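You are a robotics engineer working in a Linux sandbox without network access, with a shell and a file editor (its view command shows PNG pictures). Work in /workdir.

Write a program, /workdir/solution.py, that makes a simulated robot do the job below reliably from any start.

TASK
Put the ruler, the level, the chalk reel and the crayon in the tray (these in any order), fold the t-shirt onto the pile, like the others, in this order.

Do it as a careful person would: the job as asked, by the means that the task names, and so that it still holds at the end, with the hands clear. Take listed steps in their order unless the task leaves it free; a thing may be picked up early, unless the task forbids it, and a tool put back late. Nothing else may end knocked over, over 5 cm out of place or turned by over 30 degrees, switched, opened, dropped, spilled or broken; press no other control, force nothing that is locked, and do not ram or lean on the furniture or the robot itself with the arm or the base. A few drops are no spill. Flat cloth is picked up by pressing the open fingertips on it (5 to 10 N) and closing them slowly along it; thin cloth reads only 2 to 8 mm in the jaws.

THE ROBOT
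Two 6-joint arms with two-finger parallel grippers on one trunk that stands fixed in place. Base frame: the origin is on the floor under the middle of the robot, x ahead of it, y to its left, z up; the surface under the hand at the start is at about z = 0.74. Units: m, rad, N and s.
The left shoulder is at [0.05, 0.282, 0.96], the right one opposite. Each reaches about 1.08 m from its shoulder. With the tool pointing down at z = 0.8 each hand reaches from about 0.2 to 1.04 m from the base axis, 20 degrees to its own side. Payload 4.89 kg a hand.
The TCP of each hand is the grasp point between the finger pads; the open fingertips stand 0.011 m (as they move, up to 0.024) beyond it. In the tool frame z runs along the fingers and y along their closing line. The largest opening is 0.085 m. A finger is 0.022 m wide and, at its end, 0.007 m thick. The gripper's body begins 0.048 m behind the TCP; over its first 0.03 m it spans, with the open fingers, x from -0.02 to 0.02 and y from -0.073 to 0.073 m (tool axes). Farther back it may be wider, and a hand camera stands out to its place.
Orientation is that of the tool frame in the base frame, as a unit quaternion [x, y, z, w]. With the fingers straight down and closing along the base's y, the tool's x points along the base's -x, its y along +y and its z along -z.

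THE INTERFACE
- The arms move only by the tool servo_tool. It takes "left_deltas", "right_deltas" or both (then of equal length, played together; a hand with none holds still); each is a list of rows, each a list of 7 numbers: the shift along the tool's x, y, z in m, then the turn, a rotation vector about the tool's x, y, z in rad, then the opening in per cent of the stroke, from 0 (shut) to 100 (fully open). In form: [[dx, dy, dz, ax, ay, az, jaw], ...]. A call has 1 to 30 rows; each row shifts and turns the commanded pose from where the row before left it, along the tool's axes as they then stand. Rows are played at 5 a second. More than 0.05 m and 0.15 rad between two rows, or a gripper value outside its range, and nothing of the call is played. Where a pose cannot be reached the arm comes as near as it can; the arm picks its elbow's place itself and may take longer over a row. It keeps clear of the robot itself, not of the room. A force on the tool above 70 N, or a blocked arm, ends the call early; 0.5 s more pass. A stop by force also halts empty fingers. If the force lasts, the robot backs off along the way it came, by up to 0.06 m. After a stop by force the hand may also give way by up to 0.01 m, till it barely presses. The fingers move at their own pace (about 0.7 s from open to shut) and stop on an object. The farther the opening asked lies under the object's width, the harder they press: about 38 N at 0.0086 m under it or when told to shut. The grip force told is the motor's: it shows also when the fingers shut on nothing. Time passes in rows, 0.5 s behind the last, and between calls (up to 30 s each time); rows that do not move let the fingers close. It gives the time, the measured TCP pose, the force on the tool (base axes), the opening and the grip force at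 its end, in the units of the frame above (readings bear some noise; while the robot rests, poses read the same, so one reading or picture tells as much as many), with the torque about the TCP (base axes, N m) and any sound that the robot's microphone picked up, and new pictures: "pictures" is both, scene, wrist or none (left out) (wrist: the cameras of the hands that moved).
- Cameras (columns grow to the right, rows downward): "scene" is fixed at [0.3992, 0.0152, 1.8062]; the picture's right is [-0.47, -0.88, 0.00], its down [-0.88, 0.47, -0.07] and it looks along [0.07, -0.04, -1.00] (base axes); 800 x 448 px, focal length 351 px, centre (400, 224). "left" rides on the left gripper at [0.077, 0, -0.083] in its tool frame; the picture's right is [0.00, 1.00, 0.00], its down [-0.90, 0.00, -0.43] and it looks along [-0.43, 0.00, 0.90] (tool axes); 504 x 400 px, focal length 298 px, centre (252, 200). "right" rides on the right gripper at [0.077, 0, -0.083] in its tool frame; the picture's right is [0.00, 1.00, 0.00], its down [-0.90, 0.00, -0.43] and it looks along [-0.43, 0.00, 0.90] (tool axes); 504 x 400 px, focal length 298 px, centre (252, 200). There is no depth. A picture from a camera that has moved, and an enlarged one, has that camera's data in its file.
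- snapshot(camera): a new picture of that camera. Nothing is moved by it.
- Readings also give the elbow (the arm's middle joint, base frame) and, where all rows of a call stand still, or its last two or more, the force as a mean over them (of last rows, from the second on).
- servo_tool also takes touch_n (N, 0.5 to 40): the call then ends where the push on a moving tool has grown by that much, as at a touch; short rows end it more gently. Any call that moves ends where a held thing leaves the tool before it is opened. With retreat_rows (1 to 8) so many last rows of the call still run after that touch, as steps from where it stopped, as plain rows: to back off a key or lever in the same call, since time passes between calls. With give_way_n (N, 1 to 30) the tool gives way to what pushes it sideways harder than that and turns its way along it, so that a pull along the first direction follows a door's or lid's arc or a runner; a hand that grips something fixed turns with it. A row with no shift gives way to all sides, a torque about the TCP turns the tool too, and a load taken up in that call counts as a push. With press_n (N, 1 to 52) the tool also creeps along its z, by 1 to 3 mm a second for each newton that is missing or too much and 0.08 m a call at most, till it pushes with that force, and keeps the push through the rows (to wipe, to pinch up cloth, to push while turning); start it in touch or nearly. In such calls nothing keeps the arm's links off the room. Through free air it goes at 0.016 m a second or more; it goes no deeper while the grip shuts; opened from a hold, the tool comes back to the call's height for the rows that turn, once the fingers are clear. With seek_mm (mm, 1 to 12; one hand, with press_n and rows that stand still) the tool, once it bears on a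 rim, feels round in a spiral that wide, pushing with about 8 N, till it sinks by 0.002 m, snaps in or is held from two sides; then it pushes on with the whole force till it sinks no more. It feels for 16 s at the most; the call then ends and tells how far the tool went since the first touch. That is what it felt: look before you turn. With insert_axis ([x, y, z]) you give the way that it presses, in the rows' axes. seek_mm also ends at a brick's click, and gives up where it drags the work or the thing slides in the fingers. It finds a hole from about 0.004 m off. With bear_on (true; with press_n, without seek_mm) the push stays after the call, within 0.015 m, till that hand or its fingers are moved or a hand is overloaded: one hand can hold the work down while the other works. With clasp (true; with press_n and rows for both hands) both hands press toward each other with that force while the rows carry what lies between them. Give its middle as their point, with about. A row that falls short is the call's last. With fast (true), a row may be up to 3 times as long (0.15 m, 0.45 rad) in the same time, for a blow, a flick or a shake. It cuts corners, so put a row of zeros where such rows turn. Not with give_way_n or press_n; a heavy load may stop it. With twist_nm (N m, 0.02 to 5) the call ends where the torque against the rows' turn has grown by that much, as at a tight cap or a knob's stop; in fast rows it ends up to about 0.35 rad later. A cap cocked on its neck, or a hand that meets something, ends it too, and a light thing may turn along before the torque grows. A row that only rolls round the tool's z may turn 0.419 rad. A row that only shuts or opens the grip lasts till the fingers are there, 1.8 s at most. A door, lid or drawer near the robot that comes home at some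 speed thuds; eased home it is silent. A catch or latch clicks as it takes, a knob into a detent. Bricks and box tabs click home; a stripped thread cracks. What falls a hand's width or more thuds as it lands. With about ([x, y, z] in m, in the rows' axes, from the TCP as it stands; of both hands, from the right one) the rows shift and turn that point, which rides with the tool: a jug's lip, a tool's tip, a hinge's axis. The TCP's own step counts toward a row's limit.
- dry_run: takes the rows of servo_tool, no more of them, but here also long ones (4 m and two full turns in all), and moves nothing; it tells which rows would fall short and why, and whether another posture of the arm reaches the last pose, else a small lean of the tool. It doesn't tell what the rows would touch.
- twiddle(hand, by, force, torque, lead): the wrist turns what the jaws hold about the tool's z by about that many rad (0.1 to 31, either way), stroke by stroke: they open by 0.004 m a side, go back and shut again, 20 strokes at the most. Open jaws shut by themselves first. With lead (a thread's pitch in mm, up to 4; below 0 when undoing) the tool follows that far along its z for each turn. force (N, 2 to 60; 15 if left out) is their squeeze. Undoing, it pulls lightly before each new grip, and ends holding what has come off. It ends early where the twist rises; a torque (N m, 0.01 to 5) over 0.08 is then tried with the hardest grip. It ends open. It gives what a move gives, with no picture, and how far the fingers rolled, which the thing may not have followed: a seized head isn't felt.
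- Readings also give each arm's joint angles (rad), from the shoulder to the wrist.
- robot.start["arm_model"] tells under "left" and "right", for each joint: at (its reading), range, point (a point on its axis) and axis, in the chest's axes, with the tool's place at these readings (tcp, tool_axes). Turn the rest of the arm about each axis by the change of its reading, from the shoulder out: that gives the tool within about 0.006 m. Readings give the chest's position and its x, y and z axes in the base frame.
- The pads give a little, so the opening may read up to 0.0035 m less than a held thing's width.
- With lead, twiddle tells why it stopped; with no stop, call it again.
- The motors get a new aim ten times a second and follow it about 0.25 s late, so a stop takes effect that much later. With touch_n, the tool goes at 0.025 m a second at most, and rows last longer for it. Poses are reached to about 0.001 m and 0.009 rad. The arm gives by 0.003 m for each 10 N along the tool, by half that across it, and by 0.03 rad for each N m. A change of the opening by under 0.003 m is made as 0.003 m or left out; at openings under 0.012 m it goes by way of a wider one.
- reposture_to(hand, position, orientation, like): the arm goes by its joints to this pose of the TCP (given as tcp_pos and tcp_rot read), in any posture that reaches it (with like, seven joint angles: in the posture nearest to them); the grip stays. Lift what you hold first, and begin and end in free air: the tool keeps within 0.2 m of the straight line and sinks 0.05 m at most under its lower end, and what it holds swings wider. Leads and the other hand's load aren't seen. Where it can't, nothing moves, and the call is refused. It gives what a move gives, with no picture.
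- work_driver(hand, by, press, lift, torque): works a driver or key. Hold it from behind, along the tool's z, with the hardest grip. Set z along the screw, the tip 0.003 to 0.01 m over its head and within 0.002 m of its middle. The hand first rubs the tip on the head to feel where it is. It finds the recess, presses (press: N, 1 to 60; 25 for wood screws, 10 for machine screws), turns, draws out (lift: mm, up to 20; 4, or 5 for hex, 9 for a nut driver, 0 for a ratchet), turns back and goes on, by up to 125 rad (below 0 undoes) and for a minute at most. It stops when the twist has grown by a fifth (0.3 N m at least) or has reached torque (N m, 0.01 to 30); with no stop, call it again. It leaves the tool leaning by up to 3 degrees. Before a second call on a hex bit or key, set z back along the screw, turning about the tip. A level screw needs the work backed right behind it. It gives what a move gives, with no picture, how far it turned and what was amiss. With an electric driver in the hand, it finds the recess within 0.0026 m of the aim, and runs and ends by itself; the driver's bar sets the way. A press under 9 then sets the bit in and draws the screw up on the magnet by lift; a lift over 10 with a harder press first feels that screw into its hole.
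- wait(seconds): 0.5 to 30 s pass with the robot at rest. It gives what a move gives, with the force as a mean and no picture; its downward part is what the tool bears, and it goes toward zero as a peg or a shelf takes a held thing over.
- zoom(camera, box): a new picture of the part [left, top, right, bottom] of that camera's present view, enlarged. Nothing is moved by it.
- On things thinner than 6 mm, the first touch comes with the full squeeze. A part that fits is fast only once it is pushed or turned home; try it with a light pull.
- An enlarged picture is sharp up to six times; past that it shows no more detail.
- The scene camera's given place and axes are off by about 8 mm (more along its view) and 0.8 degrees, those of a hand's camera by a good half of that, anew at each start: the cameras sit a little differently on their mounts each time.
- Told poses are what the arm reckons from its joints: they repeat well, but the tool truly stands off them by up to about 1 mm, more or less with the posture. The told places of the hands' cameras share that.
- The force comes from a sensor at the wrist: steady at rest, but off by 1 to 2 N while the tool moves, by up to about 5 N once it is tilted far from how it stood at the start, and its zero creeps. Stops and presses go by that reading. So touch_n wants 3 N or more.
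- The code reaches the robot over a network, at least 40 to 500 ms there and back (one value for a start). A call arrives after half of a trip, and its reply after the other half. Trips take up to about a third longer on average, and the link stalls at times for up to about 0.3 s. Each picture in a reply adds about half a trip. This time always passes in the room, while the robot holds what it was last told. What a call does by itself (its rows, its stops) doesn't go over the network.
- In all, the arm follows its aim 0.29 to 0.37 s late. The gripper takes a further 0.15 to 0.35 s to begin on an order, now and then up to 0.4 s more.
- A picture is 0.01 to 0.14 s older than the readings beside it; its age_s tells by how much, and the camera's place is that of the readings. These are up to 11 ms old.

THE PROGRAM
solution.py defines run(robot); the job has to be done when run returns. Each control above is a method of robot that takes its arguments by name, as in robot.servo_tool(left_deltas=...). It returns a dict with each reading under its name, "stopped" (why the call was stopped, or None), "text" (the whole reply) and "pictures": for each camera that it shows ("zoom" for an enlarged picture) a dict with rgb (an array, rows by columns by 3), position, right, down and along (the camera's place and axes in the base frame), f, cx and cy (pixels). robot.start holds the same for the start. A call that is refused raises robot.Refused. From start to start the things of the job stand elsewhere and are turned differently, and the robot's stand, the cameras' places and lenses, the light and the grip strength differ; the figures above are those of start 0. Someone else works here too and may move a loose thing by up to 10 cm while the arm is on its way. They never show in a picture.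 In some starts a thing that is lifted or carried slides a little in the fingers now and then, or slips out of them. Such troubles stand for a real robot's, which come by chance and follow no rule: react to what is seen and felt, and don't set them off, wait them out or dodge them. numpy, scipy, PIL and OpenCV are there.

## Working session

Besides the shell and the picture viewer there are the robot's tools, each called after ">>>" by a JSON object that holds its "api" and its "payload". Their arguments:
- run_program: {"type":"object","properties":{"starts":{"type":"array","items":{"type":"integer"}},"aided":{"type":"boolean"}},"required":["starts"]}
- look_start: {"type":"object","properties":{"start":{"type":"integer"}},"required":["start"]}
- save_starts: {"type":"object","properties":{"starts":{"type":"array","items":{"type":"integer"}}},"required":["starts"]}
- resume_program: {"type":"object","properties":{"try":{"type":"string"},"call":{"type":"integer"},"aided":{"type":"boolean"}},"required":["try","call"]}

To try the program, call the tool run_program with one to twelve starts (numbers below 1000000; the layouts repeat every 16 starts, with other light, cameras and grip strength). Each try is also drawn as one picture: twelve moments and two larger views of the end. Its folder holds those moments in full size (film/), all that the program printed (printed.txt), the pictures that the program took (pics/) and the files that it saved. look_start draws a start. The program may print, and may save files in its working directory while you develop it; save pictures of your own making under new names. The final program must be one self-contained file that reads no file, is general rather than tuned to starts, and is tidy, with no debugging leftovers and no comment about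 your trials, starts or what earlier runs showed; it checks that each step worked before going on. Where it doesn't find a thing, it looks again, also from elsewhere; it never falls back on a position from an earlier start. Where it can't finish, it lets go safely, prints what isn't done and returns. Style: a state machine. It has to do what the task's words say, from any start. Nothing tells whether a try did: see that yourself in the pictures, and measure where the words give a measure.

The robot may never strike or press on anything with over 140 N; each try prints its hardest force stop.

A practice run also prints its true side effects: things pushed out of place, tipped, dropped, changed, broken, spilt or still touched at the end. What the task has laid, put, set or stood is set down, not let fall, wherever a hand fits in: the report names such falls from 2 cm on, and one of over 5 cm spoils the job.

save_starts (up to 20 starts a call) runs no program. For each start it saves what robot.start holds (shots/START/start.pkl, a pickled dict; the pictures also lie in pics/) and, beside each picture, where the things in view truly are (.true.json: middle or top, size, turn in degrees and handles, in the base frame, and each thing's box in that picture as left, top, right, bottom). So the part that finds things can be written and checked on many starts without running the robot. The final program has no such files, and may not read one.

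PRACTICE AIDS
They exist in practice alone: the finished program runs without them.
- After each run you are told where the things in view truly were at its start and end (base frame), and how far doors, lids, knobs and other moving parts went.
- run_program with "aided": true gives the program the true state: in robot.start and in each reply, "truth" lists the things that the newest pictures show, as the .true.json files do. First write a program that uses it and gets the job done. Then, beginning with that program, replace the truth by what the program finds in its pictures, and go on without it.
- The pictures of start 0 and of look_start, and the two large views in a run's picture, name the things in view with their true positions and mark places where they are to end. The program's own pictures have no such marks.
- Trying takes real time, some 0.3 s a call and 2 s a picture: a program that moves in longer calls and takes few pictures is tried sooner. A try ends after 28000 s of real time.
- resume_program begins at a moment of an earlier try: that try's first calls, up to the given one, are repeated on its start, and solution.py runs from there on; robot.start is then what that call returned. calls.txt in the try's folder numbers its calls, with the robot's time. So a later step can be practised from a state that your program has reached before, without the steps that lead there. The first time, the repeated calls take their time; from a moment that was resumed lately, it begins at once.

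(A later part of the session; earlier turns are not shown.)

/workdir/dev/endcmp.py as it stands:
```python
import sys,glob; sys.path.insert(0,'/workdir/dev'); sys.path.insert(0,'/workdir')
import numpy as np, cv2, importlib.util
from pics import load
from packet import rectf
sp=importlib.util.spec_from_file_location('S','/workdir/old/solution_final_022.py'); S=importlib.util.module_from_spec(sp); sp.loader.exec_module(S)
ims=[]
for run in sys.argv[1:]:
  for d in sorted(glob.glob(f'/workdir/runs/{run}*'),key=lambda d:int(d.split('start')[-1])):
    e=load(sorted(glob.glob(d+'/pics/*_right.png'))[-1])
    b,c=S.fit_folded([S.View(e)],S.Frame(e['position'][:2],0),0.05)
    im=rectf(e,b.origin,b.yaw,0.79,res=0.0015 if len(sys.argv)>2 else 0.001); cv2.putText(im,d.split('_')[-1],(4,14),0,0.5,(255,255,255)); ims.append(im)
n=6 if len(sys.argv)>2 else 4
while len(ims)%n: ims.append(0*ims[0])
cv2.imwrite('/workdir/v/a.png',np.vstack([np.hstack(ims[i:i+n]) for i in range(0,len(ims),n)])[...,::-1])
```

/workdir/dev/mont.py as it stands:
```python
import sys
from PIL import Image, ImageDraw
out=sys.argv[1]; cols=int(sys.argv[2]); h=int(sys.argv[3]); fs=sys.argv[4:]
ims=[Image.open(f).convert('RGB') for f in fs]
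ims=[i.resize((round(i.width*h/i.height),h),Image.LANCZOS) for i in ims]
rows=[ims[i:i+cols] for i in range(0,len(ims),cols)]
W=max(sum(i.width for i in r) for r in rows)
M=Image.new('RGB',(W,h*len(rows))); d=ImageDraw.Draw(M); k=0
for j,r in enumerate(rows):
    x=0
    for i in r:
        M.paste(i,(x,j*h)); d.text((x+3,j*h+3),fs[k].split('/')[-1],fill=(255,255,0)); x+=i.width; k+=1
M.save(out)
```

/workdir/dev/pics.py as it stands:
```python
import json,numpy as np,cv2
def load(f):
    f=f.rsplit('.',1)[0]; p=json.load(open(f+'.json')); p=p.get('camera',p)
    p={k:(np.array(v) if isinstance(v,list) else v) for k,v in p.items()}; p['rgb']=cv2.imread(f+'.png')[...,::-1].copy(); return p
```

```bash
cd /workdir && python3 dev/verdict.py 040 && python3 dev/endcmp.py 040 && cp v/a.png v/end040.png && python3 - <<'E'
import glob
for d in sorted(glob.glob('runs/040_*')):
    L=[l.split() for l in open(d+'/calls.txt') if l.split()[0].isdigit()]
    runs=[];n=0
    for l in L:
        if l[3]=='snapshot':
            if n: runs.append(n)
            n=0
        else: n+=1
    print(d.split('start')[-1].ljust(7), ' '.join(map(str,runs)))
E
python3 dev/mont.py v/trays040.png 4 300 $(for d in runs/040_*; do ls $d/pics/*_left.png | tail -1; done)
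```

```text
start61208  fit 0.99 pile 0.355x0.278 stack 0.361x0.288 beyond pile mm: fold  -0 collar  +9 right  +1 left +10 turn +0.6
start61209  fit 0.99 pile 0.361x0.283 stack 0.367x0.296 beyond pile mm: fold  +4 collar  +7 right  +3 left  +9 turn -0.2
start61210  fit 0.99 pile 0.354x0.277 stack 0.361x0.278 beyond pile mm: fold  +0 collar +11 right  -1 left  +3 turn -0.6
start61211  fit 0.99 pile 0.351x0.274 stack 0.353x0.270 beyond pile mm: fold  -5 collar  +8 right  -6 left  +4 turn +0.1
start283560 fit 0.99 pile 0.353x0.278 stack 0.361x0.282 beyond pile mm: fold  +6 collar  +6 right  -3 left  +7 turn +1.2
start283561 fit 0.99 pile 0.351x0.276 stack 0.359x0.282 beyond pile mm: fold  -1 collar +11 right  -2 left  +7 turn -0.2
start283562 fit 0.99 pile 0.345x0.270 stack 0.347x0.266 beyond pile mm: fold  -6 collar  +9 right  -3 left  -1 turn +0.0
start283563 fit 0.99 pile 0.361x0.282 stack 0.371x0.287 beyond pile mm: fold  +9 collar  +3 right  -1 left  +6 turn +0.3
start518270 fit 0.99 pile 0.352x0.276 stack 0.355x0.282 beyond pile mm: fold  -2 collar  +9 right  +2 left  +6 turn +1.0
start734012 fit 0.99 pile 0.361x0.282 stack 0.367x0.293 beyond pile mm: fold  +4 collar  +4 right  +3 left  +6 turn -0.7
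start905117 fit 0.99 pile 0.363x0.283 stack 0.369x0.298 beyond pile mm: fold  +8 collar  +6 right  +4 left +10 turn +0.7
start905123 fit 0.99 pile 0.349x0.275 stack 0.357x0.281 beyond pile mm: fold  +1 collar  +8 right  -4 left +10 turn +1.2
283560  1 1 1 1 1 8 1 8 1 8 1 8 1 1 1 1 1 1 1 1 1 7 1 1 1 1 11 1 7 11 1 9 1 7 1
283561  1 1 1 1 8 1 8 1 1 1 1 8 1 8 1 1 1 1 1 1 1 7 1 1 11 1 7 11 1 10 1 7 1
283562  1 1 1 1 1 8 1 8 1 1 1 1 8 1 8 1 1 1 1 1 1 1 7 1 1 11 1 7 11 1 10 1 7 1
283563  1 1 1 1 1 1 1 1 1 8 1 8 1 8 1 8 1 1 1 1 1 1 1 1 1 1 7 1 1 1 1 1 11 1 7 11 1 9 1 7 1
518270  1 1 1 1 1 8 1 8 1 8 1 8 1 1 1 1 1 1 1 1 1 7 1 1 1 1 11 1 7 11 1 10 1 7 1
61208   1 1 1 1 1 8 1 8 1 8 1 8 1 1 1 1 1 1 1 1 1 7 1 1 1 1 11 1 7 11 1 9 1 7 1
61209   1 1 1 1 8 1 8 1 1 1 1 8 1 8 1 1 1 1 1 1 1 1 1 7 1 1 1 1 11 1 7 11 1 10 1 7 1
61210   1 1 1 1 1 8 1 8 1 1 1 1 8 1 8 1 1 1 1 1 1 1 7 1 1 11 1 7 11 1 10 1 7 1
61211   1 1 1 1 1 1 1 1 1 8 1 8 1 8 1 8 1 1 1 1 1 1 1 1 1 7 1 1 1 1 11 1 7 11 1 9 1 7 1
734012  1 1 1 1 1 8 1 8 1 8 1 8 1 1 1 1 1 1 1 1 1 7 1 1 1 1 11 1 7 11 1 9 1 7 1
905117  1 1 1 1 8 1 8 1 8 1 8 1 1 1 1 1 1 1 1 1 7 1 1 1 1 11 1 7 11 1 9 1 7 1
905123  1 1 1 1 8 1 8 1 8 1 8 1 1 1 1 1 1 1 1 1 7 1 1 1 1 11 1 7 11 1 9 1 7 1
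```

View /workdir/v/end040.png

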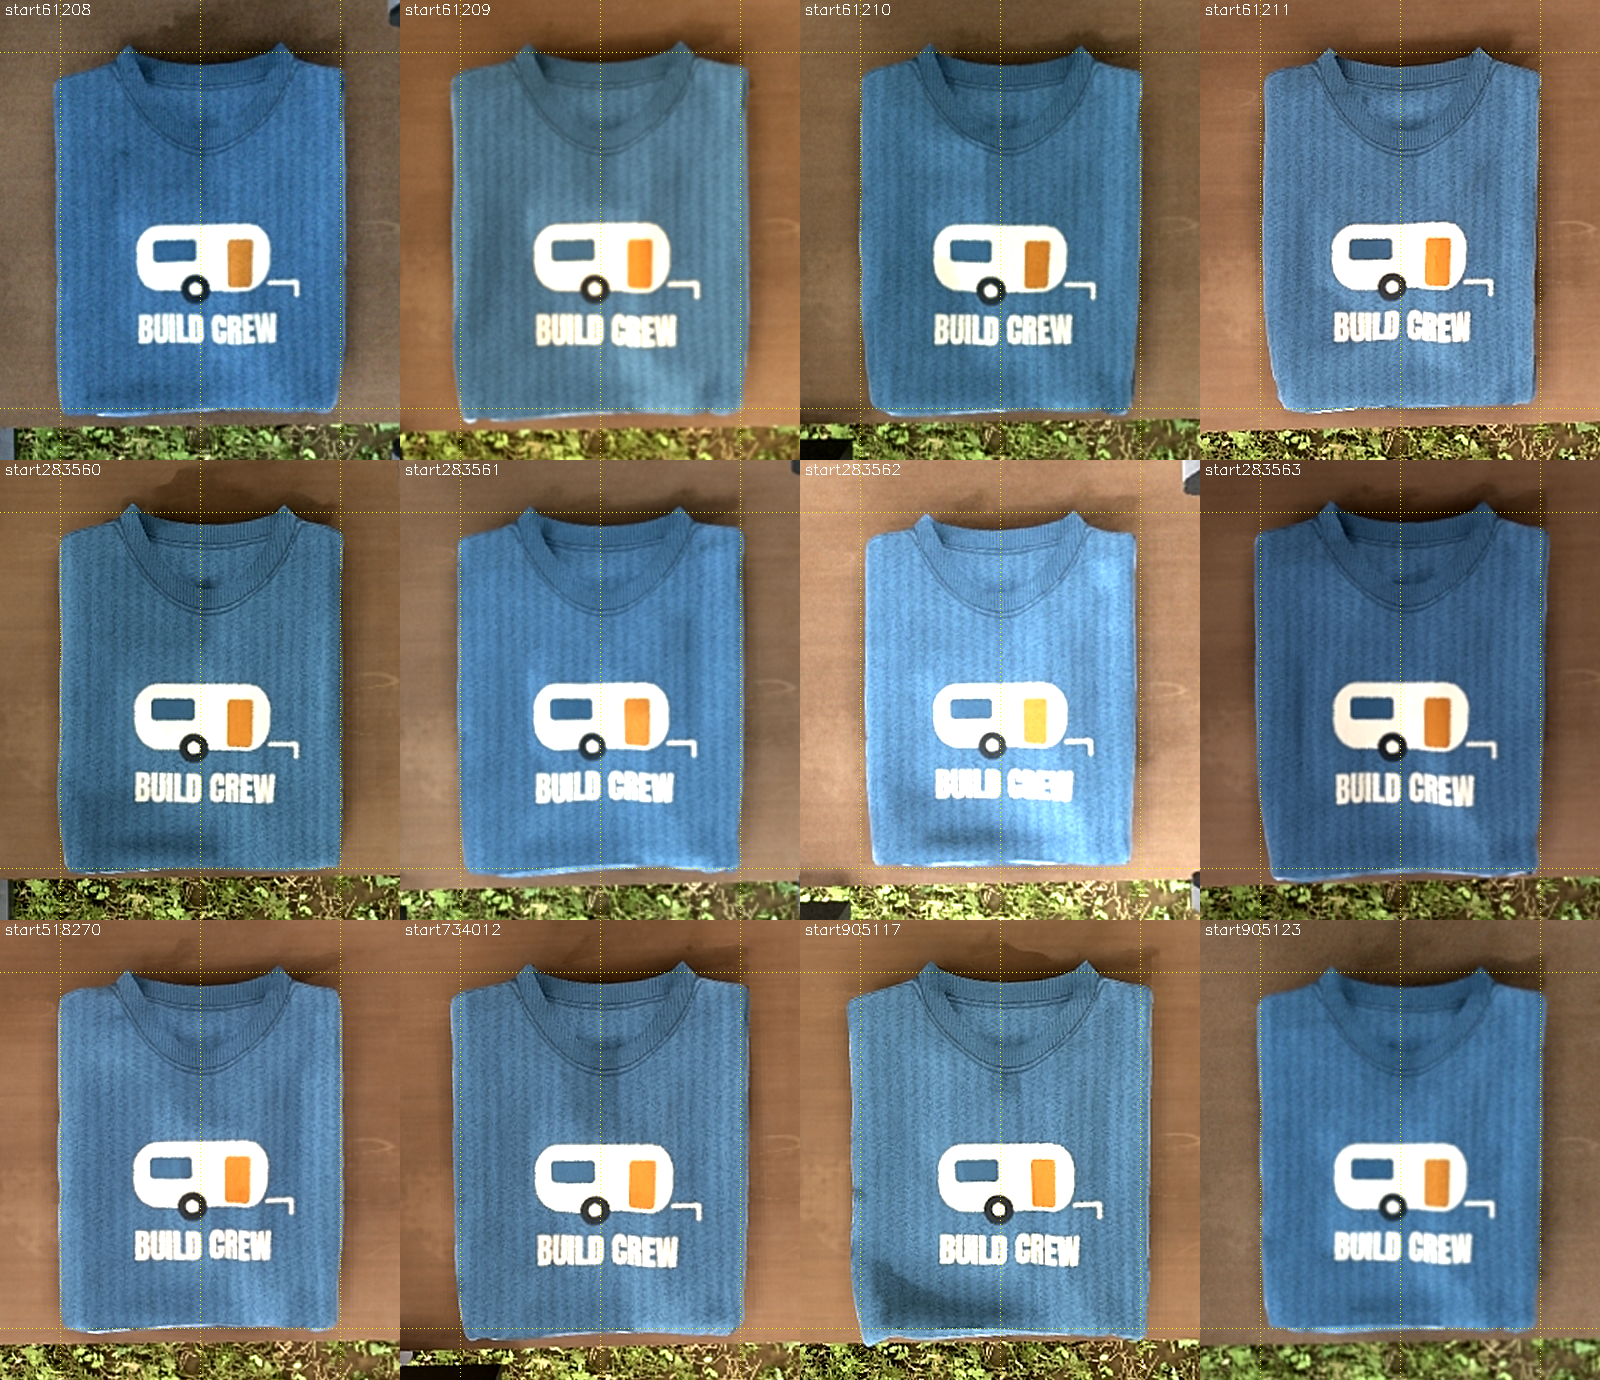

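View /workdir/v/trays040.png

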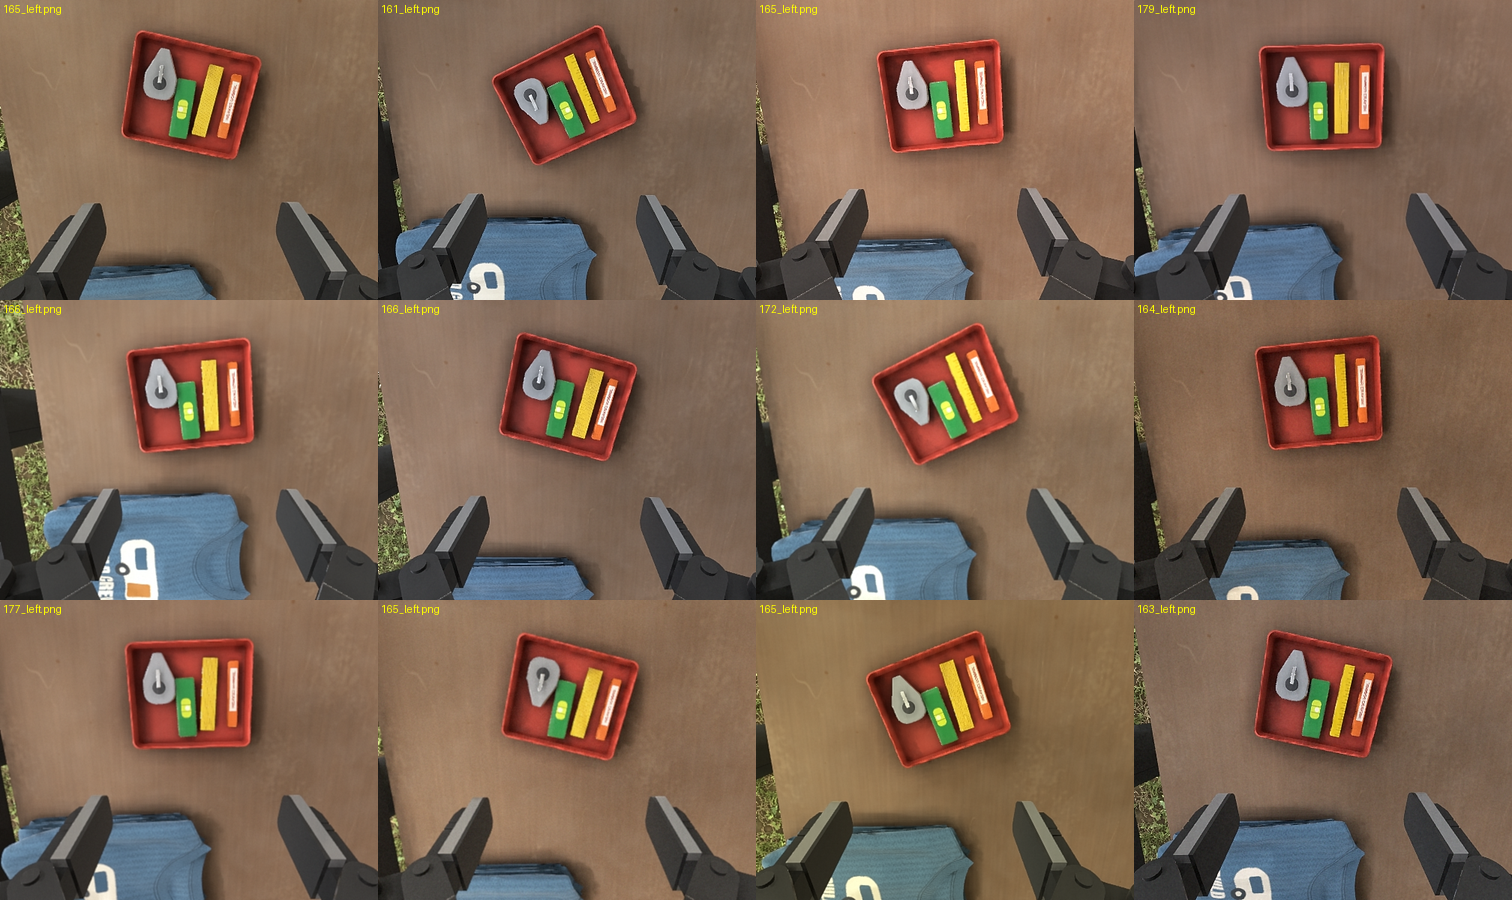

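```bash
cd /workdir && md5sum solution.py runs/039_start40012/solution.py runs/040_start518270/solution.py && python3 -m py_compile solution.py && cat runs/039_*/printed.txt runs/040_*/printed.txt | sort | uniq -c
```

```text
41cc383257bb569da9833816bb783cdf  solution.py
41cc383257bb569da9833816bb783cdf  runs/039_start40012/solution.py
41cc383257bb569da9833816bb783cdf  runs/040_start518270/solution.py
     24 Done.
```

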